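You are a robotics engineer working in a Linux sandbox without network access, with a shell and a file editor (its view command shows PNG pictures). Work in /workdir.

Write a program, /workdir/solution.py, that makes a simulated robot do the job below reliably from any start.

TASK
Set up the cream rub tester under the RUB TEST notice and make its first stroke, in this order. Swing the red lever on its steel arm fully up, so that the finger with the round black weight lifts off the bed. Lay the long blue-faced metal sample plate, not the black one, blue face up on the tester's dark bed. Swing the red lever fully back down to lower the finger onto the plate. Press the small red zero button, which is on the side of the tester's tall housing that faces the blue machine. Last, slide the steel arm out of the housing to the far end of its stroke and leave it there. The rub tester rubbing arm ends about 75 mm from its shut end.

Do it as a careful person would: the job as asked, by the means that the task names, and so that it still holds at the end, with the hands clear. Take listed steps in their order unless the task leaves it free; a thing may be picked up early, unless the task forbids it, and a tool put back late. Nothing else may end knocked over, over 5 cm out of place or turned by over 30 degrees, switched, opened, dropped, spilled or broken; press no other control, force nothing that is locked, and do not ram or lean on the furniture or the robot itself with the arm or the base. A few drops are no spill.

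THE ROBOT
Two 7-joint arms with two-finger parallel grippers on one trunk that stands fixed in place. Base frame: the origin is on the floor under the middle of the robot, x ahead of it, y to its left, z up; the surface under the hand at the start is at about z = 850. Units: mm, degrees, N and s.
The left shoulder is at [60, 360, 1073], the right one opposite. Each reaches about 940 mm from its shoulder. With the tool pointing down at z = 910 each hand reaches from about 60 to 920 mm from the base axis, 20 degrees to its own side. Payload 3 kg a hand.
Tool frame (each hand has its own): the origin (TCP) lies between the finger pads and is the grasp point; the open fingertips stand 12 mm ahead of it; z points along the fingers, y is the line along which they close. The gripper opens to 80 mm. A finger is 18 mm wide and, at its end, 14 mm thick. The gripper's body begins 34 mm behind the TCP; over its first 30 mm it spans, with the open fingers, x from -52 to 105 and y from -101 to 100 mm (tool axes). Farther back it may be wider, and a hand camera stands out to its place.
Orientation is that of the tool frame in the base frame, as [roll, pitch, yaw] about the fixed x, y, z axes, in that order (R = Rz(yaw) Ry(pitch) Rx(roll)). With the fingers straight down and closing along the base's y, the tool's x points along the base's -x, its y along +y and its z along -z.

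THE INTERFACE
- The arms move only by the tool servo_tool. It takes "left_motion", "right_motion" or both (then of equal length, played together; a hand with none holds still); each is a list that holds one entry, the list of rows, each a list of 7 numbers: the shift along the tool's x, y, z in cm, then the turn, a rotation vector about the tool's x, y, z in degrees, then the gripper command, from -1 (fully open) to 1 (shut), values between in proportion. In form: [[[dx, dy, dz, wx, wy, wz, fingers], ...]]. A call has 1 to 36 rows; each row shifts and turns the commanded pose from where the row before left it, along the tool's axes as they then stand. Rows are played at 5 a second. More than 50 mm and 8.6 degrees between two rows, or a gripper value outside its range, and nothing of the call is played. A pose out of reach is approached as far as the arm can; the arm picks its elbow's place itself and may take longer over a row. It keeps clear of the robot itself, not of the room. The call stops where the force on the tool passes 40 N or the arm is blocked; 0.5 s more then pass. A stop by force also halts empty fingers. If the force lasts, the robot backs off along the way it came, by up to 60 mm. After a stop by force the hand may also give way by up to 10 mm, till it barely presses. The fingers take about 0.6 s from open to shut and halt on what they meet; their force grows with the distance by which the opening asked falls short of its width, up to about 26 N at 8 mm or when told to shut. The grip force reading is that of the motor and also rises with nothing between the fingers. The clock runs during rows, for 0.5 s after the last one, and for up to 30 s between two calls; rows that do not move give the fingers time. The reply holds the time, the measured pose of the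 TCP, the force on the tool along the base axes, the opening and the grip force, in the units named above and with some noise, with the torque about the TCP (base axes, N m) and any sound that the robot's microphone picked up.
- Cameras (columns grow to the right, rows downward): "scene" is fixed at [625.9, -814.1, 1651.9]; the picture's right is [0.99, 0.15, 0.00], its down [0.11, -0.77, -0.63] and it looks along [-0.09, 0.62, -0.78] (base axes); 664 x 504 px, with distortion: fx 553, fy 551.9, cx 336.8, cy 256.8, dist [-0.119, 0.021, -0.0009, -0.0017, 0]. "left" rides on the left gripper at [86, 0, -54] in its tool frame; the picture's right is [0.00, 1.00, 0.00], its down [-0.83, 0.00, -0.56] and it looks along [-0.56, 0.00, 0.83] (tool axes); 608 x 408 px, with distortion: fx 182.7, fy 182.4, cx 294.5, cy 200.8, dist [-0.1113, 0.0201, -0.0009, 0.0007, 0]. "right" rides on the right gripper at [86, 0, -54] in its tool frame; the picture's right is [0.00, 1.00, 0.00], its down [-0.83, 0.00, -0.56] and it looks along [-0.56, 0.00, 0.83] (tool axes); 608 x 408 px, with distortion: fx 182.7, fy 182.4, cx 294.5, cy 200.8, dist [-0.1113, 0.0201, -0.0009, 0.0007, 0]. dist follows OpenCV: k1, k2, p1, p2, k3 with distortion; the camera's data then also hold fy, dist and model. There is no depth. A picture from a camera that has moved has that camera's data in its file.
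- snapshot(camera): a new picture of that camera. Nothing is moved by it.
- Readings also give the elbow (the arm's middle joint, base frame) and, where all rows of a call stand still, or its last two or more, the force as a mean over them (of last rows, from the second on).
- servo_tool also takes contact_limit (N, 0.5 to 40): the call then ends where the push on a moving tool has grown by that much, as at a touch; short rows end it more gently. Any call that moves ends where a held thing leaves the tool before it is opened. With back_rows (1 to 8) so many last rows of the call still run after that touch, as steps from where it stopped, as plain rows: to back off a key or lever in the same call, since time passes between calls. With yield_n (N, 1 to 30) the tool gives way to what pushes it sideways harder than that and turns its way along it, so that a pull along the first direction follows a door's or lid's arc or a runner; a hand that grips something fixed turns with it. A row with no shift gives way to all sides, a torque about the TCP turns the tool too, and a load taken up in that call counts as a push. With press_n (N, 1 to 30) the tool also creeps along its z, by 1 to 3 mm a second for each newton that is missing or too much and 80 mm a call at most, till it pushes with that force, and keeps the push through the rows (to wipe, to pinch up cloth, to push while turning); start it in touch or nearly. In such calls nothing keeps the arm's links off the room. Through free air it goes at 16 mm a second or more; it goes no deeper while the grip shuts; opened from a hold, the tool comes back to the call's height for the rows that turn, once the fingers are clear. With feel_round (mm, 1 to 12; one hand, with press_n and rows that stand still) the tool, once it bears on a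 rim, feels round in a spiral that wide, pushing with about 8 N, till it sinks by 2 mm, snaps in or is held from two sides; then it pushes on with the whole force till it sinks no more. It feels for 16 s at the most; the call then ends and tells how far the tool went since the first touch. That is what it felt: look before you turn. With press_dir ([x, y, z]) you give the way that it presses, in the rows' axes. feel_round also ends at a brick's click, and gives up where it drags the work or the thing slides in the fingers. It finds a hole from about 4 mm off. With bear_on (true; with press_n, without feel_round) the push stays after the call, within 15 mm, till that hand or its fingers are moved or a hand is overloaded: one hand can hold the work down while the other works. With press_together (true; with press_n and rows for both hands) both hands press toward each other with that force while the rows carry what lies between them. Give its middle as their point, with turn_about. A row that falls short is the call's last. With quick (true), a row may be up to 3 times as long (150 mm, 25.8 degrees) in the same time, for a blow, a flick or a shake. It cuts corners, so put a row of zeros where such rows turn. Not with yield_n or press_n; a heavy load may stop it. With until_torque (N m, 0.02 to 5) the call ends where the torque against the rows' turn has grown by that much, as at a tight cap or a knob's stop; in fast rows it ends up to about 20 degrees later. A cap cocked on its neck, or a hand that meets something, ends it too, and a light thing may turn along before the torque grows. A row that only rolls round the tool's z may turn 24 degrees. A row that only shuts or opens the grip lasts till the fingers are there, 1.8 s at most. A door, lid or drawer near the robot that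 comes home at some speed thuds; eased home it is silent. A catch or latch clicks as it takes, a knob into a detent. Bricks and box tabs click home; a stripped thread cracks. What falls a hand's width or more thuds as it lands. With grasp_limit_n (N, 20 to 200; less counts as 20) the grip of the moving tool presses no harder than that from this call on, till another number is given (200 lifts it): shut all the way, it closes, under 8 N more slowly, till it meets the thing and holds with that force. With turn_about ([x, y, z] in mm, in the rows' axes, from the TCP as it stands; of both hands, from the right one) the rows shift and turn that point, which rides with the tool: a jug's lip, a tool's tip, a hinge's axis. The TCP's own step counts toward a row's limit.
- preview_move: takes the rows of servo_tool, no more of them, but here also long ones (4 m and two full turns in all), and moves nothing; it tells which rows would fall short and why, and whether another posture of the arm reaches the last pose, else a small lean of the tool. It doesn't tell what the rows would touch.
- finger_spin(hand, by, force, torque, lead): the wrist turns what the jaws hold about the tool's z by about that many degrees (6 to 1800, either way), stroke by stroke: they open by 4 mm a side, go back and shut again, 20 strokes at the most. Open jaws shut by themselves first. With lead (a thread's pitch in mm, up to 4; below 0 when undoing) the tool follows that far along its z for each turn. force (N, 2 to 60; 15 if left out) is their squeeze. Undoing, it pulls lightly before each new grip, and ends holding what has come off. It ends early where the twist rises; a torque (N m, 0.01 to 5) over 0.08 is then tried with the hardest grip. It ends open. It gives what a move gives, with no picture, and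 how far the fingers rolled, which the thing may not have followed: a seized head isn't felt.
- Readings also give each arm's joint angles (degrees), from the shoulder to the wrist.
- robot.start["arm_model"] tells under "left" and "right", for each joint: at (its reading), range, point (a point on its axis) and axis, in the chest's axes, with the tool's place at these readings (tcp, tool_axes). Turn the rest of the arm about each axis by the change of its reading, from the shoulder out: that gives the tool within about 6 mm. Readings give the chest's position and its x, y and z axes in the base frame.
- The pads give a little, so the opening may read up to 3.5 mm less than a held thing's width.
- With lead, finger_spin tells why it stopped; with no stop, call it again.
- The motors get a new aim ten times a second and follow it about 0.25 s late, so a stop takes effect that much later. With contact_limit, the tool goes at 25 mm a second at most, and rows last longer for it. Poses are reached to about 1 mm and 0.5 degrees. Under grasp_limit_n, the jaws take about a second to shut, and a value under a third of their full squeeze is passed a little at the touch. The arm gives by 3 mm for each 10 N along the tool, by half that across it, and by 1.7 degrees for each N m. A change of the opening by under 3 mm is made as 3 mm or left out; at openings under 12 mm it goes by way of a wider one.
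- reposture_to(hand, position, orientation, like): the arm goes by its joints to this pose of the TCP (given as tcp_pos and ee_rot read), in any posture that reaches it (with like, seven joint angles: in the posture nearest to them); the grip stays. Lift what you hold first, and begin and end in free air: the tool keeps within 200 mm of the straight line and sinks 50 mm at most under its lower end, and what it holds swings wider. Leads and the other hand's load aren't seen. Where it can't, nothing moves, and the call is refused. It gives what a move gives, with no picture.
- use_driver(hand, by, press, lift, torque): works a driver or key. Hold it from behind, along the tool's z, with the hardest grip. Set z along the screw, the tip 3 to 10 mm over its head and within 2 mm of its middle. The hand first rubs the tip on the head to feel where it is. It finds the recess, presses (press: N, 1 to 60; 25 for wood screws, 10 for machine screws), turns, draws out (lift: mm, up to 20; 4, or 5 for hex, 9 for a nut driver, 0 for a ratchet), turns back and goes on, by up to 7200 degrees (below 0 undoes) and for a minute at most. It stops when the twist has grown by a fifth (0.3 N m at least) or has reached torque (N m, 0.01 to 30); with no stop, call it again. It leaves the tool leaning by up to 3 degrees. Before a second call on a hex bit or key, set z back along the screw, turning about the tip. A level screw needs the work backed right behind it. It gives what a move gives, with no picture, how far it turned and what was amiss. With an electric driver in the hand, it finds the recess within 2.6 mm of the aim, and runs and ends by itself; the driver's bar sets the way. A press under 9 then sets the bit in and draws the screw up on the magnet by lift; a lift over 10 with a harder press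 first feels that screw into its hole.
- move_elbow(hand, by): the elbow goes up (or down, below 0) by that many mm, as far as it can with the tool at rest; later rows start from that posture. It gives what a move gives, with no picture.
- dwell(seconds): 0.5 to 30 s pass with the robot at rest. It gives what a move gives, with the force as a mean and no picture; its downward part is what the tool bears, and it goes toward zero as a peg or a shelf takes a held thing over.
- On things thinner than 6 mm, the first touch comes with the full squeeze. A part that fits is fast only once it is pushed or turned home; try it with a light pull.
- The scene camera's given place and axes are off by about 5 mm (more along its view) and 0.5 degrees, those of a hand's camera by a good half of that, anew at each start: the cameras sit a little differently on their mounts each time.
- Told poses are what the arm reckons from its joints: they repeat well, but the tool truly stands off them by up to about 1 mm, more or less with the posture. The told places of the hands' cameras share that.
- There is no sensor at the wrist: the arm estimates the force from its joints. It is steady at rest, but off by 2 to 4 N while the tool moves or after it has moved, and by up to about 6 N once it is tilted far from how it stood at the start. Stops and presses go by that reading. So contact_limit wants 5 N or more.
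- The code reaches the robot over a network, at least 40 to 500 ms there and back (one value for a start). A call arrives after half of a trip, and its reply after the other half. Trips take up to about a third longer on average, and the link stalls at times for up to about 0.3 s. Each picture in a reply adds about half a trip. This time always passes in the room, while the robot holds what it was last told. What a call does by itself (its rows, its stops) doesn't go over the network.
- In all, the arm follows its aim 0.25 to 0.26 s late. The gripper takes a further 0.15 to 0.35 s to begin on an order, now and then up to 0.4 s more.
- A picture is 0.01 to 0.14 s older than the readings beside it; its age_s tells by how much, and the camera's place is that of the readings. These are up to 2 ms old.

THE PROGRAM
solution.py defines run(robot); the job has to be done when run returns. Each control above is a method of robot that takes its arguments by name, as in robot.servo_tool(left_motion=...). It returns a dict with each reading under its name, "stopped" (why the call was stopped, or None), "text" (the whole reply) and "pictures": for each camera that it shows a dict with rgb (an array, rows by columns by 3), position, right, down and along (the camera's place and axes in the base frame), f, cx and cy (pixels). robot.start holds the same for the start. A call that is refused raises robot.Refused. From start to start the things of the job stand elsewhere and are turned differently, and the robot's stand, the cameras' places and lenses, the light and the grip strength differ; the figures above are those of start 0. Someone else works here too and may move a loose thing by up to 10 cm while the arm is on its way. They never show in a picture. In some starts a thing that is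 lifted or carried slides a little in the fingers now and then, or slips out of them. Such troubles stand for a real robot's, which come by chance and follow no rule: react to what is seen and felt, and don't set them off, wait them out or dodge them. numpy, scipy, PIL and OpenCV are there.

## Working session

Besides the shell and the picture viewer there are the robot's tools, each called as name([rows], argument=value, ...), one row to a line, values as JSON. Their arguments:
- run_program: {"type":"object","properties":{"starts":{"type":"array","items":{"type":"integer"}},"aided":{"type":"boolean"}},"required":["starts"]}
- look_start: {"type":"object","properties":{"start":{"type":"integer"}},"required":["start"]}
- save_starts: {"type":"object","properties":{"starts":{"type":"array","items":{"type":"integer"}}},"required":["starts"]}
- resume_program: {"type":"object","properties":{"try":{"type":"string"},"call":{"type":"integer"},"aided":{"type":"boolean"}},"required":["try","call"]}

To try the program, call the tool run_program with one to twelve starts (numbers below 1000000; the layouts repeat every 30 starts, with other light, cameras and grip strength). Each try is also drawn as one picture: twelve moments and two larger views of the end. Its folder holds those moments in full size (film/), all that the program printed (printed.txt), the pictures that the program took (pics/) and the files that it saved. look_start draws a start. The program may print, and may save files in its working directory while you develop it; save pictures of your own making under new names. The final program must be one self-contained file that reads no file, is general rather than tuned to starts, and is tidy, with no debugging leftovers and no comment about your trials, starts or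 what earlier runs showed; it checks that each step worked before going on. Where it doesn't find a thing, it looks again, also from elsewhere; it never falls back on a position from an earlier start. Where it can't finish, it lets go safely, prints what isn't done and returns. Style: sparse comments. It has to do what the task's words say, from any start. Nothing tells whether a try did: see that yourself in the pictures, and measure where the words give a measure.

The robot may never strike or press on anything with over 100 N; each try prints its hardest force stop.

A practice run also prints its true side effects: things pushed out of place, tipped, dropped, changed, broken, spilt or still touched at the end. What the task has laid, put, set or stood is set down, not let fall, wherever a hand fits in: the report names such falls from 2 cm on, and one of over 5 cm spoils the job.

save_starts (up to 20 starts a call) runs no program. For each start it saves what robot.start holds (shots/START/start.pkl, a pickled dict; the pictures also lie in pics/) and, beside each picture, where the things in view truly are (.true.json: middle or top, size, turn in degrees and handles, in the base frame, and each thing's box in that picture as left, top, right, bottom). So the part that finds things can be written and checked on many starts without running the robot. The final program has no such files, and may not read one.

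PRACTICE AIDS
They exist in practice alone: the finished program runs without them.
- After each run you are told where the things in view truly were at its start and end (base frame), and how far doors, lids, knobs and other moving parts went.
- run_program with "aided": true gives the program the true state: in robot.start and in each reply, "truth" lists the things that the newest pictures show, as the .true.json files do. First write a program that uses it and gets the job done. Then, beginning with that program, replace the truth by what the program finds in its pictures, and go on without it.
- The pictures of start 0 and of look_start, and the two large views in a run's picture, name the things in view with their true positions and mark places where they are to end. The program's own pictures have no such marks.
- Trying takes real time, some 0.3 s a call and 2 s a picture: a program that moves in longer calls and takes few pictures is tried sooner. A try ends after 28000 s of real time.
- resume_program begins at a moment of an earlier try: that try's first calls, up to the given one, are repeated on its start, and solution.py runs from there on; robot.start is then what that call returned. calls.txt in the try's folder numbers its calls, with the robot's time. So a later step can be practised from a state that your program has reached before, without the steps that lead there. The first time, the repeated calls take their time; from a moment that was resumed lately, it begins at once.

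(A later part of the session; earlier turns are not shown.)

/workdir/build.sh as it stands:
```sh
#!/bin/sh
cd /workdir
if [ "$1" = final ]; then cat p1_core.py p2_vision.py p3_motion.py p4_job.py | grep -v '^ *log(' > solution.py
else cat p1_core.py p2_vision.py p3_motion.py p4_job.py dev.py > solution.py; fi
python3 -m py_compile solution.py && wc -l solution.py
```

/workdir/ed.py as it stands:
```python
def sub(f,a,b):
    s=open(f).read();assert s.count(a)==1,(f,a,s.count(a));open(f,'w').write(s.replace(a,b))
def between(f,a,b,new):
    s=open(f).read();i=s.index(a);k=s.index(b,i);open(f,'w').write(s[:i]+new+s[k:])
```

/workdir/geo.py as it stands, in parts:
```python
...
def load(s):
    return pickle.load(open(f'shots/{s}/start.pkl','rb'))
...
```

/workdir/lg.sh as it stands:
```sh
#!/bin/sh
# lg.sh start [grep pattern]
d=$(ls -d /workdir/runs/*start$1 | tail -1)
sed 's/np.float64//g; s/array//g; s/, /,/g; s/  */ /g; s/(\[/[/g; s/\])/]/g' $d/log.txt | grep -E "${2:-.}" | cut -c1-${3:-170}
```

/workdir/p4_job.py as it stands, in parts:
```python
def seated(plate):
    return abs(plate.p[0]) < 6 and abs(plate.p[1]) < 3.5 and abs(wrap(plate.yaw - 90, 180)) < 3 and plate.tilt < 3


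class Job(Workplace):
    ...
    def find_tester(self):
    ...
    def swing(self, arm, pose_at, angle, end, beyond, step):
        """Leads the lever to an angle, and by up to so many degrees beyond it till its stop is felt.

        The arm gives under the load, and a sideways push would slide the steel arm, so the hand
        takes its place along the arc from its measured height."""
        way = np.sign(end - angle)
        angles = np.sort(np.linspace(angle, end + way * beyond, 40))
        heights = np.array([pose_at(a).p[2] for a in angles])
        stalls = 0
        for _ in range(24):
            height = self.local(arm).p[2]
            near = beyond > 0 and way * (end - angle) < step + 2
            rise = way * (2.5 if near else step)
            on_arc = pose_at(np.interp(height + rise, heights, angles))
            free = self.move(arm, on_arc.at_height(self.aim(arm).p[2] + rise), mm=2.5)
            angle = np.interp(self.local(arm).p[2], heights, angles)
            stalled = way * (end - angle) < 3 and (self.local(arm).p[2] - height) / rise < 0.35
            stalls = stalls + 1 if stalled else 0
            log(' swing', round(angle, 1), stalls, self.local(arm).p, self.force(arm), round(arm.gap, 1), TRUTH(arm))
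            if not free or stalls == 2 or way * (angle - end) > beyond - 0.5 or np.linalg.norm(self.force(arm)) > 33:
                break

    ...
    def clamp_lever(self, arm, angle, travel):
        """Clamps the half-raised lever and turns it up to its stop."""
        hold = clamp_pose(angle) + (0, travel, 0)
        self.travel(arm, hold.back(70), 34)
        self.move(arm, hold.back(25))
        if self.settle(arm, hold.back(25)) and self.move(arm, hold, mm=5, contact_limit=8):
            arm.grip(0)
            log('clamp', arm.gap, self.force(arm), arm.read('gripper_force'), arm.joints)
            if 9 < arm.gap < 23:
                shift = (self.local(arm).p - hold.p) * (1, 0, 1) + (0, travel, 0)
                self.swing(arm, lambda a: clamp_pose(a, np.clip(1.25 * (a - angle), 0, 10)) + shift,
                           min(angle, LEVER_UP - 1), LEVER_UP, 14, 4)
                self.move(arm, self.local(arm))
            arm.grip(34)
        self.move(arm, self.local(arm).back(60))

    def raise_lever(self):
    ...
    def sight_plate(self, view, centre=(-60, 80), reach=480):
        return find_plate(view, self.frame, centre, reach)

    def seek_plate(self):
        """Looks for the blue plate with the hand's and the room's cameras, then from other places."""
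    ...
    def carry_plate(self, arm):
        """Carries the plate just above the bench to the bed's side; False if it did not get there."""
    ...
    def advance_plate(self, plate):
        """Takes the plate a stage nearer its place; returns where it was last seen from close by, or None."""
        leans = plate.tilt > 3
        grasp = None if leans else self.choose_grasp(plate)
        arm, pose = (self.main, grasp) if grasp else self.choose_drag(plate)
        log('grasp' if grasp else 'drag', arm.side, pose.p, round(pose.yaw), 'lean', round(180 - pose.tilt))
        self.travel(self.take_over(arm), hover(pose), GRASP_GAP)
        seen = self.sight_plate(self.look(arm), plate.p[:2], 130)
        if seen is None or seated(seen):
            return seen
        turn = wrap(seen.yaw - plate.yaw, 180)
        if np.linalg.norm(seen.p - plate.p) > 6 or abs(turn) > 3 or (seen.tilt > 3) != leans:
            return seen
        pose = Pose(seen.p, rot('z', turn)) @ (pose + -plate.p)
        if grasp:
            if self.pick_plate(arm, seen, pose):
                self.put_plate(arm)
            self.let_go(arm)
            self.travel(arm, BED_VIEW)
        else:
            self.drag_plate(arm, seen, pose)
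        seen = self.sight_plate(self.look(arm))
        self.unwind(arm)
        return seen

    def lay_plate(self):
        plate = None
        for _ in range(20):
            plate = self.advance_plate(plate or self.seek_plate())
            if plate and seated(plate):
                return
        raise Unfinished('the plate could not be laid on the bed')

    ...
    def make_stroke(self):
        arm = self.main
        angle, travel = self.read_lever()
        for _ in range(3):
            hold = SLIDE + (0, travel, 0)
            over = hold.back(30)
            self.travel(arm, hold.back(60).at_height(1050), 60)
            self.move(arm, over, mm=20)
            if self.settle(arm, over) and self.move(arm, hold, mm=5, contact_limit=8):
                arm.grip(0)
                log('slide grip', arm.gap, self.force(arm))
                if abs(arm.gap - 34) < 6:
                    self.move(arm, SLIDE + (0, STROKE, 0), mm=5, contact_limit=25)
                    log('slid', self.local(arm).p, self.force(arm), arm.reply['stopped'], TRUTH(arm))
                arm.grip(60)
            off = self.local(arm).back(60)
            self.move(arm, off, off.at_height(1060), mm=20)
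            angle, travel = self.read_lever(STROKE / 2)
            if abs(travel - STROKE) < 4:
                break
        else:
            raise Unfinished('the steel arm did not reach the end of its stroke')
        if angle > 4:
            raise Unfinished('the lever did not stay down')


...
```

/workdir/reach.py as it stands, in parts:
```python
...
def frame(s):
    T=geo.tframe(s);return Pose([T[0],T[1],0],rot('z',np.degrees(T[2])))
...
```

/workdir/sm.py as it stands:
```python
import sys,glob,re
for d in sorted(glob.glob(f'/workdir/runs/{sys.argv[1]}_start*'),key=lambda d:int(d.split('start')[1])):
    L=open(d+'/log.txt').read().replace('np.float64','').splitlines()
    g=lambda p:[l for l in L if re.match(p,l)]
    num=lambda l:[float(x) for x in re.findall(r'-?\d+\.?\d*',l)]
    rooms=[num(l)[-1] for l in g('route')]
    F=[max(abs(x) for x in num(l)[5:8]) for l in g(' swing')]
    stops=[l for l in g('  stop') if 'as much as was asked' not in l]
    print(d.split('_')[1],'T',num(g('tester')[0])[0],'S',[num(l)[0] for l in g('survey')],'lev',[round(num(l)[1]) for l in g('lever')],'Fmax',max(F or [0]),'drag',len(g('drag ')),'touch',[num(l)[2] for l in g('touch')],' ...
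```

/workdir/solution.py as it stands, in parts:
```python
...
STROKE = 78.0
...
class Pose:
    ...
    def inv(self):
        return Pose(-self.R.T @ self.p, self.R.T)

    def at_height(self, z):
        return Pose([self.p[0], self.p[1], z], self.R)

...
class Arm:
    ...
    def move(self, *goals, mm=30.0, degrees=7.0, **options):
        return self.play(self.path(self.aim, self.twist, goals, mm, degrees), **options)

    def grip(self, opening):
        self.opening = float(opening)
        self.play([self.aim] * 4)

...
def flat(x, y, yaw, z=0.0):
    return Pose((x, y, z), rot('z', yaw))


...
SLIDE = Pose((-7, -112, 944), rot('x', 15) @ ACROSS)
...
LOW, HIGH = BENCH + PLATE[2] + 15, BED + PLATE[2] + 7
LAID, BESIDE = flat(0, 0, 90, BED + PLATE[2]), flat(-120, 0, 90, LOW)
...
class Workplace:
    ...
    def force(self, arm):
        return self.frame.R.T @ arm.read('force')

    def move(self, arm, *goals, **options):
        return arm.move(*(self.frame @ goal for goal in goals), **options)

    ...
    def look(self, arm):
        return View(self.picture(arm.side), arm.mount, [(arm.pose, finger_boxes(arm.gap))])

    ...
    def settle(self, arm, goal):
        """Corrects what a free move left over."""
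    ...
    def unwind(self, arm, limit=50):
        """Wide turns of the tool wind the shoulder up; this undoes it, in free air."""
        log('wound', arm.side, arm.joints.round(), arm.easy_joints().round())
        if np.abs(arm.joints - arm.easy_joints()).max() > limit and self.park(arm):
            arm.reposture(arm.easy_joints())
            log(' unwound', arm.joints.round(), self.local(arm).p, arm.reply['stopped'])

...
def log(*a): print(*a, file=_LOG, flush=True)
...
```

run_program(starts=[32,34,37,40,42,54,56,80])

```text
start 32: the program ran to its end; ended at 224 s after 129 calls; force stops 1, the hardest at 40 N; side effects: none; picture: runs/019_start32/film.png
truly, at the start (base frame, mm): rub tester lift lever middle [487.0, -824.0, 936.0], turned to -0.0 degrees (shut 0.0, open 50.0); rub sample plate middle [708.0, -406.0, 853.0], turned 23.0 degrees; rub tester bed top [591.0, -746.0, 880.0], turned -135.0 degrees; rub tester zero button middle [366.0, -971.0, 970.0], slid to -0.0 (shut 0.0, open 4.0); rub tester rubbing arm middle [467.0, -870.0, 935.0], slid to 0.0 (shut 0.0, open 85.0); rub tester weighted finger middle [548.0, -788.0, 966.0], slid to -0.0 (shut 0.0, open 20.0)
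truly, at the end (base frame, mm): rub tester lift lever middle [540.0, -771.0, 936.0], turned to 0.0 degrees (shut 0.0, open 50.0); rub sample plate middle [592.0, -746.0, 883.0], turned -135.0 degrees; rub tester bed top [591.0, -746.0, 880.0], turned -135.0 degrees; rub tester zero button middle [366.0, -971.0, 970.0], slid to -0.0 (shut 0.0, open 4.0); rub tester rubbing arm middle [520.0, -817.0, 935.0], slid to 74.9 (shut 0.0, open 85.0)
truly, parts that move: rub tester lift lever turns from 0 (shut) to 50 (open) degrees: -0 at the start, -0 to 50 on the way, 0 at the end; rub tester zero button slides from 0 (shut) to 4 (open) mm: -0 at the start, -0 to 4 on the way, -0 at the end; rub tester rubbing arm slides from 0 (shut) to 85 (open) mm: 0 at the start, 0 to 74.9 on the way, 74.9 at the end; rub tester weighted finger slides from 0 (shut) to 20 (open) mm: -0 at the start, -0 to 20 on the way, 6.6 at the end; rub tester crank turns from 0 (shut) to 360 (open) degrees: 0 at the start, 0 to 0 on the way, 0 at the end; hinge cycler power switch turns from 0 (shut) to 90 (open) degrees: 0 at the start, 0 to 0 on the way, 0 at the end; hinge cycler flex button slides from 0 (shut) to 4 (open) mm: -0 at the start, -0 to -0 on the way, -0 at the end; hinge cycler guard turns from 0 (shut) to 85 (open) degrees: -0 at the start, -0 to -0 on the way, -0 at the end
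Done.

start 34: the program ran to its end; ended at 198 s after 106 calls; force stops 0; side effects: none; picture: runs/019_start34/film.png
truly, at the start (base frame, mm): rub tester lift lever middle [677.0, -288.0, 936.0], turned to -0.0 degrees (shut 0.0, open 50.0); rub sample plate middle [499.0, 158.0, 853.0], turned 4.0 degrees; rub tester bed top [695.0, -160.0, 880.0], turned -90.0 degrees; rub tester zero button middle [695.0, -478.0, 970.0], slid to -0.0 (shut 0.0, open 4.0); rub tester rubbing arm middle [695.0, -335.0, 935.0], slid to 0.0 (shut 0.0, open 85.0); rub sample plate middle [475.0, -452.0, 853.0], turned -90.0 degrees; rub tester crank middle [620.0, -415.0, 923.0], turned to 0.0 degrees (shut 0.0, open 360.0); rub tester weighted finger middle [695.0, -220.0, 966.0], slid to -0.0 (shut 0.0, open 20.0); hinge cycler power switch middle [603.0, -730.0, 905.0], turned to 0.0 degrees (shut 0.0, open 90.0)
truly, at the end (base frame, mm): rub tester lift lever middle [677.0, -212.0, 936.0], turned to 0.0 degrees (shut 0.0, open 50.0); rub sample plate middle [697.0, -158.0, 883.0], turned -90.0 degrees; rub tester bed top [695.0, -160.0, 880.0], turned -90.0 degrees; rub tester zero button middle [695.0, -478.0, 970.0], slid to -0.0 (shut 0.0, open 4.0); rub tester rubbing arm middle [695.0, -258.0, 935.0], slid to 76.9 (shut 0.0, open 85.0); rub sample plate middle [475.0, -452.0, 853.0], turned -90.0 degrees; rub tester crank middle [620.0, -415.0, 923.0], turned to 0.0 degrees (shut 0.0, open 360.0); shade card middle [495.0, 480.0, 852.0], turned -90.0 degrees; shade card middle [495.0, 340.0, 852.0], turned -90.0 degrees
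truly, parts that move: rub tester lift lever turns from 0 (shut) to 50 (open) degrees: -0 at the start, -0 to 50 on the way, 0 at the end; rub tester zero button slides from 0 (shut) to 4 (open) mm: -0 at the start, -0 to 4 on the way, -0 at the end; rub tester rubbing arm slides from 0 (shut) to 85 (open) mm: 0 at the start, 0 to 76.9 on the way, 76.9 at the end; rub tester crank turns from 0 (shut) to 360 (open) degrees: 0 at the start, 0 to 0 on the way, 0 at the end; rub tester weighted finger slides from 0 (shut) to 20 (open) mm: -0 at the start, -0 to 20 on the way, 6.6 at the end; hinge cycler power switch turns from 0 (shut) to 90 (open) degrees: 0 at the start, 0 to 0 on the way, 0 at the end; hinge cycler flex button slides from 0 (shut) to 4 (open) mm: -0 at the start, -0 to -0 on the way, -0 at the end; hinge cycler guard turns from 0 (shut) to 85 (open) degrees: -0 at the start, -0 to -0 on the way, -0 at the end
Done.

start 37: the program ran to its end; ended at 199 s after 123 calls; force stops 0; side effects: none; picture: runs/019_start37/film.png
truly, at the start (base frame, mm): rub tester lift lever middle [727.0, -338.0, 936.0], turned to -0.0 degrees (shut 0.0, open 50.0); rub sample plate middle [536.0, 107.0, 853.0], turned -161.0 degrees; rub tester bed top [745.0, -210.0, 880.0], turned -90.0 degrees; rub tester zero button middle [745.0, -528.0, 970.0], slid to -0.0 (shut 0.0, open 4.0); rub tester rubbing arm middle [745.0, -385.0, 935.0], slid to 0.0 (shut 0.0, open 85.0); rub sample plate middle [525.0, -466.0, 853.0], turned -90.0 degrees; rub tester crank middle [670.0, -465.0, 923.0], turned to 0.0 degrees (shut 0.0, open 360.0); rub tester weighted finger middle [745.0, -270.0, 966.0], slid to -0.0 (shut 0.0, open 20.0); shade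 booth light selector middle [634.0, 430.0, 1325.0], turned to 0.0 degrees (shut 0.0, open 120.0); shade card middle [545.0, 290.0, 852.0], turned -90.0 degrees
truly, at the end (base frame, mm): rub tester lift lever middle [727.0, -262.0, 936.0], turned to -0.0 degrees (shut 0.0, open 50.0); rub sample plate middle [745.0, -210.0, 883.0], turned 90.0 degrees; rub tester bed top [745.0, -210.0, 880.0], turned -90.0 degrees; rub tester zero button middle [745.0, -528.0, 970.0], slid to -0.0 (shut 0.0, open 4.0); rub tester rubbing arm middle [745.0, -308.0, 935.0], slid to 77.0 (shut 0.0, open 85.0); shade booth power switch middle [633.0, 540.0, 1325.0], turned to 0.0 degrees (shut 0.0, open 90.0); shade booth light selector middle [634.0, 430.0, 1325.0], turned to 0.0 degrees (shut 0.0, open 120.0); rub sample plate middle [525.0, -466.0, 853.0], turned -90.0 degrees; shade booth read button middle [637.0, 310.0, 1335.0], slid to -0.0 (shut 0.0, open 4.0); rub tester crank middle [670.0, -465.0, 923.0], turned to 0.0 degrees (shut 0.0, open 360.0); shade card middle [545.0, 430.0, 852.0], turned -90.0 degrees
truly, parts that move: rub tester lift lever turns from 0 (shut) to 50 (open) degrees: -0 at the start, -0 to 50 on the way, -0 at the end; rub tester zero button slides from 0 (shut) to 4 (open) mm: -0 at the start, -0 to 4 on the way, -0 at the end; rub tester rubbing arm slides from 0 (shut) to 85 (open) mm: 0 at the start, 0 to 77 on the way, 77 at the end; rub tester crank turns from 0 (shut) to 360 (open) degrees: 0 at the start, 0 to 0 on the way, 0 at the end; rub tester weighted finger slides from 0 (shut) to 20 (open) mm: -0 at the start, -0 to 20 on the way, 6.6 at the end; shade booth light selector turns from 0 (shut) to 120 (open) degrees: 0 at the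 start, 0 to 0 on the way, 0 at the end; shade booth power switch turns from 0 (shut) to 90 (open) degrees: 0 at the start, 0 to 0 on the way, 0 at the end; hinge cycler power switch turns from 0 (shut) to 90 (open) degrees: 0 at the start, 0 to 0 on the way, 0 at the end
Done.

start 40: the program ran to its end; ended at 199 s after 106 calls; force stops 0; side effects: none; picture: runs/019_start40/film.png
truly, at the start (base frame, mm): rub tester lift lever middle [777.0, -288.0, 936.0], turned to -0.0 degrees (shut 0.0, open 50.0); rub sample plate middle [656.0, -3.0, 853.0], turned -118.0 degrees; rub tester bed top [795.0, -160.0, 880.0], turned -90.0 degrees; rub tester zero button middle [795.0, -478.0, 970.0], slid to -0.0 (shut 0.0, open 4.0); rub tester rubbing arm middle [795.0, -335.0, 935.0], slid to 0.0 (shut 0.0, open 85.0); rub sample plate middle [575.0, -435.0, 853.0], turned -90.0 degrees; rub tester weighted finger middle [795.0, -220.0, 966.0], slid to -0.0 (shut 0.0, open 20.0); rub tester crank middle [720.0, -415.0, 923.0], turned to 0.0 degrees (shut 0.0, open 360.0)
truly, at the end (base frame, mm): rub tester lift lever middle [777.0, -212.0, 936.0], turned to 0.0 degrees (shut 0.0, open 50.0); rub sample plate middle [796.0, -161.0, 883.0], turned 90.0 degrees; rub tester bed top [795.0, -160.0, 880.0], turned -90.0 degrees; rub tester zero button middle [795.0, -478.0, 970.0], slid to -0.0 (shut 0.0, open 4.0); rub tester rubbing arm middle [795.0, -259.0, 935.0], slid to 76.2 (shut 0.0, open 85.0); rub sample plate middle [575.0, -435.0, 853.0], turned -90.0 degrees; shade card middle [595.0, 480.0, 852.0], turned -90.0 degrees
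truly, parts that move: rub tester lift lever turns from 0 (shut) to 50 (open) degrees: -0 at the start, -0 to 50 on the way, 0 at the end; rub tester zero button slides from 0 (shut) to 4 (open) mm: -0 at the start, -0 to 4 on the way, -0 at the end; rub tester rubbing arm slides from 0 (shut) to 85 (open) mm: 0 at the start, 0 to 76.2 on the way, 76.2 at the end; rub tester weighted finger slides from 0 (shut) to 20 (open) mm: -0 at the start, -0 to 20 on the way, 6.6 at the end; rub tester crank turns from 0 (shut) to 360 (open) degrees: 0 at the start, 0 to 0 on the way, 0 at the end; hinge cycler power switch turns from 0 (shut) to 90 (open) degrees: 0 at the start, 0 to 0 on the way, 0 at the end; hinge cycler flex button slides from 0 (shut) to 4 (open) mm: -0 at the start, -0 to -0 on the way, -0 at the end; hinge cycler guard turns from 0 (shut) to 85 (open) degrees: -0 at the start, -0 to -0 on the way, -0 at the end
Done.

start 42: the program ran to its end; ended at 211 s after 108 calls; force stops 0; side effects: none; picture: runs/019_start42/film.png
truly, at the start (base frame, mm): rub tester lift lever middle [677.0, -388.0, 936.0], turned to -0.0 degrees (shut 0.0, open 50.0); rub sample plate middle [582.0, -111.0, 853.0], turned -145.0 degrees; rub tester bed top [695.0, -260.0, 880.0], turned -90.0 degrees; rub tester zero button middle [695.0, -578.0, 970.0], slid to -0.0 (shut 0.0, open 4.0); rub tester rubbing arm middle [695.0, -435.0, 935.0], slid to 0.0 (shut 0.0, open 85.0); rub tester crank middle [620.0, -515.0, 923.0], turned to 0.0 degrees (shut 0.0, open 360.0); rub sample plate middle [475.0, -497.0, 853.0], turned -90.0 degrees; rub tester weighted finger middle [695.0, -320.0, 966.0], slid to -0.0 (shut 0.0, open 20.0); hinge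 cycler power switch middle [603.0, -830.0, 905.0], turned to 0.0 degrees (shut 0.0, open 90.0)
truly, at the end (base frame, mm): rub tester lift lever middle [677.0, -311.0, 936.0], turned to 0.0 degrees (shut 0.0, open 50.0); rub sample plate middle [694.0, -260.0, 883.0], turned 90.0 degrees; rub tester bed top [695.0, -260.0, 880.0], turned -90.0 degrees; rub tester zero button middle [695.0, -578.0, 970.0], slid to -0.0 (shut 0.0, open 4.0); rub tester rubbing arm middle [695.0, -358.0, 935.0], slid to 77.4 (shut 0.0, open 85.0); rub sample plate middle [475.0, -497.0, 853.0], turned -90.0 degrees; rub tester crank middle [620.0, -515.0, 923.0], turned to 0.0 degrees (shut 0.0, open 360.0); shade card middle [495.0, 380.0, 852.0], turned -90.0 degrees; rub tester weighted finger middle [695.0, -243.0, 972.0], slid to 6.6 (shut 0.0, open 20.0); foam sample middle [505.0, 740.0, 858.0], turned -90.0 degrees
truly, parts that move: rub tester lift lever turns from 0 (shut) to 50 (open) degrees: -0 at the start, -0 to 50 on the way, 0 at the end; rub tester zero button slides from 0 (shut) to 4 (open) mm: -0 at the start, -0 to 4 on the way, -0 at the end; rub tester rubbing arm slides from 0 (shut) to 85 (open) mm: 0 at the start, 0 to 77.4 on the way, 77.4 at the end; rub tester crank turns from 0 (shut) to 360 (open) degrees: 0 at the start, 0 to 0 on the way, 0 at the end; rub tester weighted finger slides from 0 (shut) to 20 (open) mm: -0 at the start, -0 to 20 on the way, 6.6 at the end; hinge cycler power switch turns from 0 (shut) to 90 (open) degrees: 0 at the start, 0 to 0 on the way, 0 at the end; hinge cycler flex button slides from 0 (shut) to 4 (open) mm: -0 at the start, -0 to -0 on the way, -0 at the end; hinge cycler guard turns from 0 (shut) to 85 (open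) degrees: -0 at the start, -0 to -0 on the way, -0 at the end
Done.

start 54: the program ran to its end; ended at 178 s after 106 calls; force stops 0; side effects: none; picture: runs/019_start54/film.png
truly, at the start (base frame, mm): rub tester lift lever middle [727.0, -288.0, 936.0], turned to -0.0 degrees (shut 0.0, open 50.0); rub sample plate middle [615.0, -21.0, 853.0], turned 44.0 degrees; rub tester bed top [745.0, -160.0, 880.0], turned -90.0 degrees; rub tester zero button middle [745.0, -478.0, 970.0], slid to -0.0 (shut 0.0, open 4.0); rub tester rubbing arm middle [745.0, -335.0, 935.0], slid to 0.0 (shut 0.0, open 85.0); rub sample plate middle [525.0, -349.0, 853.0], turned -90.0 degrees; rub tester weighted finger middle [745.0, -220.0, 966.0], slid to -0.0 (shut 0.0, open 20.0); rub tester crank middle [670.0, -415.0, 923.0], turned to 0.0 degrees (shut 0.0, open 360.0)
truly, at the end (base frame, mm): rub tester lift lever middle [727.0, -212.0, 936.0], turned to 0.0 degrees (shut 0.0, open 50.0); rub sample plate middle [744.0, -161.0, 883.0], turned -90.0 degrees; rub tester bed top [745.0, -160.0, 880.0], turned -90.0 degrees; rub tester zero button middle [745.0, -478.0, 970.0], slid to -0.0 (shut 0.0, open 4.0); rub tester rubbing arm middle [745.0, -258.0, 935.0], slid to 76.6 (shut 0.0, open 85.0); rub sample plate middle [525.0, -349.0, 853.0], turned -90.0 degrees; rub tester crank middle [670.0, -415.0, 923.0], turned to 0.0 degrees (shut 0.0, open 360.0); shade card middle [545.0, 480.0, 852.0], turned -90.0 degrees; shade card middle [545.0, 340.0, 852.0], turned -90.0 degrees
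truly, parts that move: rub tester lift lever turns from 0 (shut) to 50 (open) degrees: -0 at the start, -0 to 50 on the way, 0 at the end; rub tester zero button slides from 0 (shut) to 4 (open) mm: -0 at the start, -0 to 4 on the way, -0 at the end; rub tester rubbing arm slides from 0 (shut) to 85 (open) mm: 0 at the start, 0 to 76.6 on the way, 76.6 at the end; rub tester weighted finger slides from 0 (shut) to 20 (open) mm: -0 at the start, -0 to 20 on the way, 6.6 at the end; rub tester crank turns from 0 (shut) to 360 (open) degrees: 0 at the start, 0 to 0 on the way, 0 at the end; hinge cycler power switch turns from 0 (shut) to 90 (open) degrees: 0 at the start, 0 to 0 on the way, 0 at the end; hinge cycler flex button slides from 0 (shut) to 4 (open) mm: -0 at the start, -0 to -0 on the way, -0 at the end; hinge cycler guard turns from 0 (shut) to 85 (open) degrees: -0 at the start, -0 to -0 on the way, -0 at the end
Done.

start 56: the program ran to its end; ended at 212 s after 116 calls; force stops 0; side effects: none; picture: runs/019_start56/film.png
truly, at the start (base frame, mm): rub tester lift lever middle [677.0, -238.0, 936.0], turned to -0.0 degrees (shut 0.0, open 50.0); rub sample plate middle [536.0, 26.0, 853.0], turned -41.0 degrees; rub tester bed top [695.0, -110.0, 880.0], turned -90.0 degrees; rub tester zero button middle [695.0, -428.0, 970.0], slid to -0.0 (shut 0.0, open 4.0); rub tester rubbing arm middle [695.0, -285.0, 935.0], slid to 0.0 (shut 0.0, open 85.0); rub tester weighted finger middle [695.0, -170.0, 966.0], slid to -0.0 (shut 0.0, open 20.0); rub sample plate middle [475.0, -376.0, 853.0], turned -90.0 degrees; rub tester crank middle [620.0, -365.0, 923.0], turned to 0.0 degrees (shut 0.0, open 360.0); hinge cycler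 power switch middle [603.0, -680.0, 905.0], turned to 0.0 degrees (shut 0.0, open 90.0); shade card middle [495.0, 390.0, 852.0], turned -90.0 degrees
truly, at the end (base frame, mm): rub tester lift lever middle [677.0, -161.0, 936.0], turned to 0.0 degrees (shut 0.0, open 50.0); rub sample plate middle [695.0, -110.0, 883.0], turned -90.0 degrees; rub tester bed top [695.0, -110.0, 880.0], turned -90.0 degrees; rub tester zero button middle [695.0, -428.0, 970.0], slid to -0.0 (shut 0.0, open 4.0); rub tester rubbing arm middle [695.0, -208.0, 935.0], slid to 77.4 (shut 0.0, open 85.0); rub sample plate middle [475.0, -376.0, 853.0], turned -90.0 degrees; rub tester crank middle [620.0, -365.0, 923.0], turned to 0.0 degrees (shut 0.0, open 360.0); shade card middle [495.0, 530.0, 852.0], turned -90.0 degrees; shade card middle [495.0, 390.0, 852.0], turned -90.0 degrees
truly, parts that move: rub tester lift lever turns from 0 (shut) to 50 (open) degrees: -0 at the start, -0 to 49.3 on the way, 0 at the end; rub tester zero button slides from 0 (shut) to 4 (open) mm: -0 at the start, -0 to 4 on the way, -0 at the end; rub tester rubbing arm slides from 0 (shut) to 85 (open) mm: 0 at the start, 0 to 77.4 on the way, 77.4 at the end; rub tester weighted finger slides from 0 (shut) to 20 (open) mm: -0 at the start, -0 to 19.7 on the way, 6.6 at the end; rub tester crank turns from 0 (shut) to 360 (open) degrees: 0 at the start, 0 to 0 on the way, 0 at the end; hinge cycler power switch turns from 0 (shut) to 90 (open) degrees: 0 at the start, 0 to 0 on the way, 0 at the end; hinge cycler flex button slides from 0 (shut) to 4 (open) mm: -0 at the start, -0 to -0 on the way, -0 at the end; hinge cycler guard turns from 0 (shut) to 85 (open) degrees: -0 at the start, -0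 to -0 on the way, -0 at the end
Done.

start 80: the program ran to its end; ended at 214 s after 105 calls; force stops 0; side effects: none; picture: runs/019_start80/film.png
truly, at the start (base frame, mm): rub tester lift lever middle [416.0, -754.0, 936.0], turned to -0.0 degrees (shut 0.0, open 50.0); rub sample plate middle [496.0, -380.0, 853.0], turned -162.0 degrees; rub tester bed top [520.0, -675.0, 880.0], turned -135.0 degrees; rub tester zero button middle [295.0, -900.0, 970.0], slid to -0.0 (shut 0.0, open 4.0); rub tester rubbing arm middle [396.0, -799.0, 935.0], slid to 0.0 (shut 0.0, open 85.0); rub tester weighted finger middle [477.0, -718.0, 966.0], slid to -0.0 (shut 0.0, open 20.0); shade card middle [732.0, -180.0, 852.0], turned -135.0 degrees; shade booth read button middle [811.0, -231.0, 1335.0], slid to -0.0 (shut 0.0, open 4.0)
truly, at the end (base frame, mm): rub tester lift lever middle [469.0, -701.0, 936.0], turned to -0.0 degrees (shut 0.0, open 50.0); rub sample plate middle [520.0, -674.0, 883.0], turned 45.0 degrees; rub tester bed top [520.0, -675.0, 880.0], turned -135.0 degrees; rub tester zero button middle [295.0, -900.0, 970.0], slid to -0.0 (shut 0.0, open 4.0); rub tester rubbing arm middle [449.0, -746.0, 935.0], slid to 75.1 (shut 0.0, open 85.0); rub tester weighted finger middle [530.0, -665.0, 972.0], slid to 6.6 (shut 0.0, open 20.0)
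truly, parts that move: rub tester lift lever turns from 0 (shut) to 50 (open) degrees: -0 at the start, -0 to 50 on the way, -0 at the end; rub tester zero button slides from 0 (shut) to 4 (open) mm: -0 at the start, -0 to 4 on the way, -0 at the end; rub tester rubbing arm slides from 0 (shut) to 85 (open) mm: 0 at the start, 0 to 75.1 on the way, 75.1 at the end; rub tester weighted finger slides from 0 (shut) to 20 (open) mm: -0 at the start, -0 to 20 on the way, 6.6 at the end; shade booth read button slides from 0 (shut) to 4 (open) mm: -0 at the start, -0 to -0 on the way, -0 at the end; rub tester crank turns from 0 (shut) to 360 (open) degrees: 0 at the start, 0 to 0 on the way, 0 at the end; hinge cycler power switch turns from 0 (shut) to 90 (open) degrees: 0 at the start, 0 to 0 on the way, 0 at the end; hinge cycler flex button slides from 0 (shut) to 4 (open) mm: -0 at the start, -0 to -0 on the way, -0 at the end
Done.
```

```bash
cd /workdir; python3 sm.py 019; ./lg.sh 32 'swing|clamp|stop|==|press|slid' 200; echo; ./lg.sh 56 'swing|clamp|stop|==|lever' 200 | head -40
```

```text
start32 T 1.67 S [0.97] lev [0, 31, 50, 50, 0, 0, 0] Fmax 25.2 drag 1 touch [0.9, 0.8, 0.5] loads 4 gone 0 put [[0.5, 1.2, 886.7]] room 9.0 press 3 soft 2 hard 2 looks 23
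start34 T 1.78 S [1.0] lev [0, 34, 50, 51, 1, 0, 0] Fmax 24.1 drag 0 touch [0.3] loads 3 gone 0 put [[2.1, 0.4, 886.6]] room 10.0 press 3 soft -1 hard 0 looks 17
start37 T 2.51 S [1.0] lev [1, 28, 51, 50, 0, 2, 1] Fmax 21.6 drag 0 touch [7.2, 0.8] loads 3 gone 0 put [[-0.2, 0.2, 886.7]] room 10.0 press 3 soft -1 hard 0 looks 21
start40 T 1.93 S [0.97] lev [0, 26, 51, 50, 0, 0, 0] Fmax 29.9 drag 0 touch [1.2] loads 3 gone 0 put [[0.1, -1.0, 886.6]] room 10.0 press 3 soft 0 hard 0 looks 16
start42 T 2.29 S [1.0] lev [0, 32, 51, 51, 0, 0, 0] Fmax 31.1 drag 0 touch [0.3] loads 3 gone 0 put [[0.1, -0.5, 887.2]] room 10.0 press 4 soft 0 hard 0 looks 16
start54 T 2.68 S [1.0] lev [0, 28, 51, 50, 0, 0, 0] Fmax 27.3 drag 0 touch [0.3] loads 3 gone 0 put [[-0.8, -0.8, 886.9]] room 10.0 press 3 soft 0 hard 0 looks 16
start56 T 2.15 S [0.97] lev [0, 34, 50, 50, 0, 0, 0] Fmax 22.9 drag 0 touch [0.4, 0.9] loads 4 gone 0 put [[0.2, 0.4, 887.0]] room -40.0 press 3 soft 1 hard 0 looks 19
start80 T 1.91 S [1.0] lev [0, 32, 50, 50, 0, 0, 0] Fmax 24.2 drag 0 touch [0.7] loads 3 gone 0 put [[-0.0, 1.0, 886.1]] room 10.0 press 3 soft 0 hard 0 looks 16
== find the tester 0.0 0.0
== swing the lever up 16.9 4.7
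 swing 0.2 0 [ 0.7 -136.9 949.4] [0.4 0.4 0.9] 70.1 []
 swing 0.2 0 [ 0.4 -137.2 951. ] [-2.5 -0.8 -9.1] 71.0 []
 swing 4.0 0 [ 0.1 -137.6 955.3] [ -3.2 0.2 -12.6] 71.3 []
 swing 8.9 0 [ 0.1 -137.5 960.3] [ -4.9 -0.1 -14. ] 71.5 []
 swing 13.5 0 [ 0.1 -137.2 965. ] [ -6.2 -0.1 -13.5] 71.5 []
 swing 18.9 0 [ 0.2 -136.3 970.3] [ -2.8 1.6 -14. ] 71.5 []
 swing 22.3 0 [ 0.1 -135.1 973.7] [ -6.4 -1. -15.1] 71.8 []
 swing 25.5 0 [ 0.3 -134.4 976.7] [ -7.4 0.5 -18.8] 72.2 []
 swing 28.0 0 [ -0.4 -133.5 982. ] [ -9.3 0.5 -20.3] 72.2 []
 stop right stopped in row 1 (right hand): the force on the tool passed its limit at 40 N (the reading [ 0.9 -0.8 -0.4] [-2.1 0.9 1.3]
clamp 16.8 [-2.1 -0.9 1.3] 40.6 [-16.5 21.6 -35.8 135.2 -15. -21.5 86.8]
 swing 33.9 0 [ -18. -142.1 966.4] [-2.2 3. -5.8] 18.0 []
 swing 38.4 0 [ -18.3 -139.5 969.8] [-5.3 3.6 -8.6] 19.0 []
 swing 43.0 0 [ -17.1 -136.9 973.1] [ 0.4 0.5 -9.6] 18.7 []
 swing 48.3 0 [ -15.7 -133.3 976.6] [ 2.3 0.6 -11.5] 17.8 []
 swing 49.6 1 [ -15.4 -132.6 977.4] [ 1.6 1.5 -17.3] 17.5 []
 swing 49.6 2 [ -15.4 -132.6 977.4] [ -1.8 2. -25.2] 17.5 []
== lay the blue plate on the bed 68.7 4.7
 stop right stopped in row 14 (right hand): the force on the tool changed by as much as was asked; the [-0.1 -0.4 5.9] [-0.6 -0.6 0.1]
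 stop right stopped in row 8 (right hand): the force on the tool changed by as much as was asked; the [-0.3 0.3 5.8] [-1.3 -0.7 -1.7]
 stop right stopped in row 15 (right hand): the held thing left the tool; the commanded pose is now th [28.7 79.1 -0.9] [ 0. 0.3 -0.1]
 stop right stopped in row 8 (right hand): the force on the tool changed by as much as was asked; the [-0.2 -0.3 5.5] [-0.7 0.6 -1.1]
 stop right stopped in row 6 (right hand): the force on the tool changed by as much as was asked; the [1.1 0.6 3.5] [-0.8 1.4 1.5]
== swing the lever down 151.4 4.7
 swing 50.0 0 [ -68.2 -120.8 995.1] [ 0.9 -0.7 -0.5] 79.9 []
 swing 47.5 0 [ -68.1 -124. 992.6] [-5.6 7.7 10.2] 79.4 []
 swing 39.8 0 [ -67.9 -128.7 987.8] [-5.7 5.9 13.1] 79.4 []
 swing 30.4 0 [ -67.8 -134.4 981. ] [-5.9 0.5 14.2] 79.2 []
 swing 21.5 0 [ -68. -139. 973.7] [-8. 0.6 12.3] 79.2 []
 swing 13.1 0 [ -67.7 -142.6 966.3] [-5.8 3. 13.4] 79.4 []
 swing 5.1 0 [ -67.7 -144.7 958.9] [-5.3 0.5 13. ] 79.2 []
 swing 3.0 0 [ -67.7 -145.2 956.9] [-4.4 0.4 12.1] 79.4 []
 swing 0.5 0 [ -67.7 -145.7 954.5] [-4.5 1.5 13.4] 79.2 []
 swing -1.9 0 [ -67.8 -145.8 952.2] [-3.9 -1.2 15.5] 79.4 []
 swing -2.3 1 [ -67.8 -145.8 951.8] [-5.9 -0.7 18. ] 79.2 []
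 swing -2.7 2 [ -67.7 -145.8 951.4] [-7.5 1.4 22.2] 79.2 []
== press the zero button 180.3 4.7
 press 2.0 [-0.7 1.1 -0.3] [-2.2 -1.5 -3. ] None []
 press 4.5 [-0.8 3.1 -0.4] [-0.9 -2.3 -1.6] click []
 press 7.0 [-0.7 4.9 -0.4] [ 1.3 -4.9 -1.2] None []
== slide the steel arm out 193.7 4.7
slide grip 33.8 [ 1.6 -0.6 -0.9]
slid [ -7. -36.2 944. ] [ 2.8 -3.3 -0.6] None []

== find the tester 0.0 0.0
== swing the lever up 17.1 4.7
lever 0.95 [-0.2 0.2 0.8]
 swing -0.2 0 [ 0.4 -136.3 949.4] [ 0.8 -0.3 -0.1] 70.1 []
 swing -0.2 0 [ 0.5 -136.4 950.8] [ -0.4 0.3 -10.8] 71.4 []
 swing 4.3 0 [ 0.4 -136.9 955.6] [ -1. 2. -10.4] 71.4 []
 swing 9.6 0 [ 0. -136.9 961. ] [ -1.2 1.3 -10.8] 71.4 []
 swing 13.8 0 [ 0.1 -136.4 965.3] [ -3.7 2.9 -11.9] 71.7 []
 swing 18.7 0 [ 0. -135.8 970.1] [ -4.3 0.4 -12. ] 71.7 []
 swing 22.5 0 [ 0. -134.9 973.8] [ -4.9 0.7 -15.1] 72.0 []
 swing 26.7 0 [ -0.5 -133.4 977.9] [ -5.4 0.6 -15.3] 72.0 []
 swing 28.0 0 [ -0.7 -132.9 982.7] [ -7.7 0.5 -16.4] 72.6 []
lever 0.93 [33.8 0.2 -0.2]
clamp 16.6 [-2.9 -0.1 0.9] 34.5 [ 64.9 27.5 -51.3 135.8 13.7 -16.5 78.4]
 swing 37.8 0 [ -19.6 -140.1 969.4] [-2.1 0.9 -5.9] 18.2 []
 swing 43.8 0 [ -18.3 -138. 973.7] [ 2.6 0.7 -6.5] 18.9 []
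 swing 49.2 0 [ -16.4 -132.4 977.2] [ 6.4 0.3 -7.4] 18.2 []
 swing 49.7 1 [ -16.4 -132.7 977.5] [ 10.3 -0.9 -11.6] 18.2 []
 swing 50.4 2 [ -16.3 -132.5 977.9] [ 7.7 -0.7 -14.7] 17.9 []
lever 0.93 [50. 2.5 -0.5]
== lay the blue plate on the bed 69.7 4.7
 stop right stopped in row 8 (right hand): the force on the tool changed by as much as was asked; the [ 0.2 -1.3 5.4] [-0.2 1. 0.4]
 stop right stopped in row 7 (right hand): the force on the tool changed by as much as was asked; the [-0.2 0.2 5.5] [-0.4 -0.5 3.2]
 stop right stopped in row 7 (right hand): the force on the tool changed by as much as was asked; the [-0.8 -0.9 5.9] [1.3 1.4 1. ]
 stop right stopped in row 6 (right hand): the force on the tool changed by as much as was asked; the [0.2 0.4 3.9] [0.8 1.6 0. ]
== swing the lever down 138.2 4.7
lever 0.93 [49.5 3. -1. ]
 swing 48.9 0 [ -68.7 -118.9 993.4] [0.7 2.3 0.8] 79.7 []
 swing 45.8 0 [ -69. -122.3 991.6] [-0.6 9.4 8.8] 79.4 []
 swing 39.0 0 [ -68.7 -126.8 987.3] [-2.7 5.7 13.7] 79.4 []
 swing 29.4 0 [ -68.6 -132. 980.2] [-4.5 -0.3 14.3] 79.0 []
 swing 19.5 0 [ -68.7 -136.6 972. ] [-2.9 0.6 13.3] 79.0 []
 swing 10.6 0 [ -68.5 -139.7 964. ] [-4. 1.1 12.8] 79.0 []
 swing 2.8 0 [ -68.5 -141.7 956.7] [-3. 1.3 12.3] 79.0 []
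 swing 0.3 0 [ -68.5 -141.9 954.3] [-4.1 0.2 13.4] 79.0 []
 swing -1.7 0 [ -68.2 -142.3 952.4] [-3.6 -0.3 15.4] 79.0 []
 swing -2.2 1 [ -68.2 -142.3 951.9] [-5. -0.3 19.2] 78.7 []
 swing -2.7 2 [ -68.6 -142.3 951.4] [-5.6 0.9 22.9] 78.7 []
lever 0.95 [0. 2.2 0.5]
== press the zero button 167.3 4.7
```

```bash
cd /workdir; ./lg.sh 37 '.' 200 | sed -n '/== lay/,/== swing the lever down/p'; echo; ./lg.sh 56 '.' 200 | sed -n '/== lay/,/== swing the lever down/p'
```

```text
== lay the blue plate on the bed 67.8 4.7
look 7 68 [ -50.3 -110.8 1074.9] []
plate 0.51 0.75 [-231.7 531.7 885.2] 95.7 tilt 6.3
route right [-130. 60. 1080.] 1 room 63
settle 2.0 0.4 [ -0. 8. 22. 108. -3. 65. 23.] None
look 8 72 [-129.8 61. 1080.3] []
plate 0.93 1.0 [-210. 315.7 856.9] 19.4 tilt 0.2
 level 1.0 [-210. 315.5 857.1] 19.6
grasp right [-245.8 302.7 862. ] -160 lean 0
route right [-246. 303. 965.] 1 room 51
look 9 75 [-246.1 302.9 964.1] []
plate 0.96 1.0 [-211.5 316.9 856.1] 19.4 tilt 0.8
 level 1.0 [-212.3 316.6 857.5] 19.5
 stop right stopped in row 5 (right hand): the force on the tool changed by as much as was asked; the [-0.7 1. 12.2] [-1.2 -0.9 1.2]
touch [-0.7 1. 7.2] [-1.2 -0.9 1.2]
route right [ -30. 10. 1060.] 3 room 55
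settle 3.8 0.2 [ 5. 23. 11. 89. -4. 68. 106.] None
look 10 88 [ -30.1 9.6 1060.2] []
wound right [ 5. 23. 11. 88. -4. 68. 107.] [ 3. 23. 13. 89. -5. 69. 107.]
look 11 88 [ -30.1 9.6 1060.2] []
route right [-130. 60. 1080.] 1 room 64
look 12 92 [-129.5 60.6 1079. ] []
plate 0.93 1.0 [-184. 273.1 854.8] 19.9 tilt 1.8
 level 1.0 [-184.1 271.1 857.4] 20.4
grasp right [-219.7 257.9 862. ] -160 lean 0
route right [-220. 258. 965.] 1 room 51
look 13 95 [-219.2 258.4 964.6] []
plate 0.95 1.0 [-185.1 271.8 855.5] 20.2 tilt 0.8
 level 1.0 [-186.1 271.4 857.5] 20.3
settle 2.0 0.4 [ 16. 31. 27. 111. -20. 43. 34.] None
 stop right stopped in row 7 (right hand): the force on the tool changed by as much as was asked; the [-0.1 -0.5 5.8] [-2.1 0.8 0.1]
touch [-0.1 -0.5 0.8] [-2.1 0.8 0.1]
look 14 104 [-221.8 257.9 878. ] []
load 1.0 [-38.4 0.7 7.1] [-0.5 0.2 0.3] 54.5
route right [-121. 38. 879.] 3 room 22
look 15 113 [-122. 38.3 878.3] []
load 1.0 [-38. 0.7 7.5] [-0.8 0.3 0.3] 54.5
look 16 120 [ -1.7 38.5 901.1] []
load 1.0 [-38.3 0.8 6.7] [-0.6 -0.1 0.3] 54.5
put [ -0.2 0.2 886.7] [-2.5 1.1 3.2]
route right [ -30. 10. 1060.] 1 room 31
look 17 128 [ -31.2 9.5 1059.5] []
plate 0.92 1.0 [ 1.2 -2.3 878.3] 89.5 tilt 0.5
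 level 1.0 [ -0.1 -0.6 886.9] 89.6
wound right [ 8. 23. 7. 89. -3. 68. 106.] [ 3. 23. 13. 89. -5. 68. 107.]
== swing the lever down 128.2 4.7

== lay the blue plate on the bed 69.7 4.7
look 7 70 [ -50.9 -110.2 1074.7] []
plate 0.92 0.91 [-159. 136.9 854.5] 139.3 tilt 0.8
 level 0.91 [-158.9 134.7 857.1] 138.9
grasp right [-187.5 159.7 862. ] 139 lean 0
route right [-187. 160. 965.] 1 room 45
settle 1.5 0.5 [ 164. -36. -114. 110. -39. 60. 109.] None
look 8 75 [-187.7 159.7 964.7] []
plate 0.96 1.0 [-159. 136.3 856.3] 138.7 tilt 0.9
 level 1.0 [-159.5 136.6 857.2] 138.7
 stop right stopped in row 8 (right hand): the force on the tool changed by as much as was asked; the [ 0.2 -1.3 5.4] [-0.2 1. 0.4]
touch [ 0.2 -1.3 0.4] [-0.2 1. 0.4]
look 9 84 [-188.6 162.1 878. ] []
load 1.0 [-37.9 0.9 7.2] [-0.2 -0.7 -0.2] 54.4
route right [-121. 38. 880.] 1 room -40
 stop right stopped in row 7 (right hand): the force on the tool changed by as much as was asked; the [-0.2 0.2 5.5] [-0.4 -0.5 3.2]
route right [ -30. 10. 1060.] 3 room 45
settle 2.8 0.1 [ 70. 32. -58. 92. 28. 72. 96.] None
look 10 97 [ -29.4 10.6 1060. ] []
plate 0.89 0.84 [-159.1 136.5 855.4] 139.5 tilt 2.4
 level 0.84 [-158.4 136.2 856.5] 139.5
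wound right [ 69. 32. -58. 91. 29. 72. 96.] [ 14. 21. 11. 93. -4. 67. 115.]
route right [-327. -277. 1203.] 1 room 55
settle 1.5 0.3 [ 65. -68. -38. 136. -36. 104. 39.] None
 unwound [ -4. -45. -1. 139. -1. 86. -4.] [-326.6 -277.3 1202.5] None
grasp right [-187.3 160.9 862. ] 140 lean 0
route right [-187. 161. 965.] 1 room 44
settle 2.2 0.5 [ 9. 20. 36. 112. -15. 52. 93.] None
look 11 111 [-187.6 160.7 964.9] []
plate 0.95 1.0 [-158.3 137.4 856.3] 139.4 tilt 0.6
 level 1.0 [-158.9 137.8 857.4] 139.5
 stop right stopped in row 7 (right hand): the force on the tool changed by as much as was asked; the [-0.8 -0.9 5.9] [1.3 1.4 1. ]
touch [-0.8 -0.9 0.9] [1.3 1.4 1. ]
look 12 121 [-188.2 162. 878.1] []
load 1.0 [-37.5 0.5 6.6] [0.3 0.3 0.2] 54.7
route right [-121. 37. 878.] 1 room 20
look 13 123 [-120.4 38.4 878.5] []
load 1.0 [-37.5 0.4 6.7] [ 0.1 -0. 0.1] 54.7
look 14 130 [ -0.7 37.7 900.2] []
load 1.0 [-37.6 0.5 6.4] [ 0.1 -0.2 0.2] 54.7
 stop right stopped in row 6 (right hand): the force on the tool changed by as much as was asked; the [0.2 0.4 3.9] [0.8 1.6 0. ]
put [ 0.2 0.4 887. ] [0.8 1.6 0. ]
route right [ -30. 10. 1060.] 1 room 30
look 15 138 [ -30.8 9.6 1059.1] []
plate 0.89 1.0 [ 0.5 -2. 882. ] 89.9 tilt 1.6
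 level 1.0 [ -0.2 -0.9 886.9] 90.1
wound right [ 26. 20. -4. 94. 2. 66. 112.] [ 14. 20. 10. 94. -4. 66. 115.]
== swing the lever down 138.2 4.7
```

```bash
cd /workdir; python3 - <<'EOF'
from ed import *
sub('p4_job.py',"""            if not free or stalls == 2 or way * (angle - end) > beyond - 0.5 or np.linalg.norm(self.force(arm)) > 33:
""","""            if not free or way * (angle - end) > beyond - 0.5 or np.linalg.norm(self.force(arm)) > (22 if stalls > 1 else 33):
""")
sub('p4_job.py',"""            arm.grip(0)
            log('clamp',""","""            arm.grip(20)
            arm.grip(0)
            log('clamp',""")
sub('p4_job.py',"""        seen = self.sight_plate(self.look(arm))
        self.unwind(arm)
        return seen
""","""        return self.sight_plate(self.look(arm))
""")
sub('p4_job.py',"""        plate = None
        for _ in range(20):
            plate = self.advance_plate(plate or self.seek_plate())
            if plate and seated(plate):
                return
""","""        seen = None
        for _ in range(20):
            plate = seen or self.seek_plate()
            self.unwind(self.working)
            if seen and seated(seen):
                return
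            seen = self.advance_plate(plate)
""")
sub('p4_job.py',"""                    self.move(arm, SLIDE + (0, STROKE, 0), mm=5, contact_limit=25)
""","""                    if self.move(arm, SLIDE + (0, STROKE, 0), mm=5, contact_limit=25):
                        self.settle(arm, SLIDE + (0, STROKE, 0))
""")
EOF
cat > x3.py <<'EOF'
_put=Job.put_plate;_done=[]
CASES={(645,-110):(-68,0,90),(795,-110):(-50,0,90),(695,-160):(-33,2,92),(645,-410):(-8,9,96),(745,-210):(-85,0,90),(745,-110):(-60,10,100)}
def staged(self,arm):
    if _done:return _put(self,arm)
    x,y,yaw=min(CASES.items(),key=lambda kv:np.linalg.norm(self.frame.p[:2]-kv[0]))[1]
    if not(self.carry_plate(arm) and self.move(arm,BESIDE.at_height(HIGH)@arm.load.inv(),mm=10)):return
    self.move(arm,flat(x,y,yaw,HIGH)@arm.load.inv(),mm=5,contact_limit=8)
    log('STAGED',x,y,yaw);_done.append(1);arm.load=None;arm.grip(80)
Job.put_plate=staged
def run(robot):
    j=Job(robot);j.find_tester();j.raise_lever()
    try:j.lay_plate();print('laid')
    except Unfinished as e:print(e)
EOF
./build.sh; cat x3.py >> solution.py
```

```text
1122 solution.py
```

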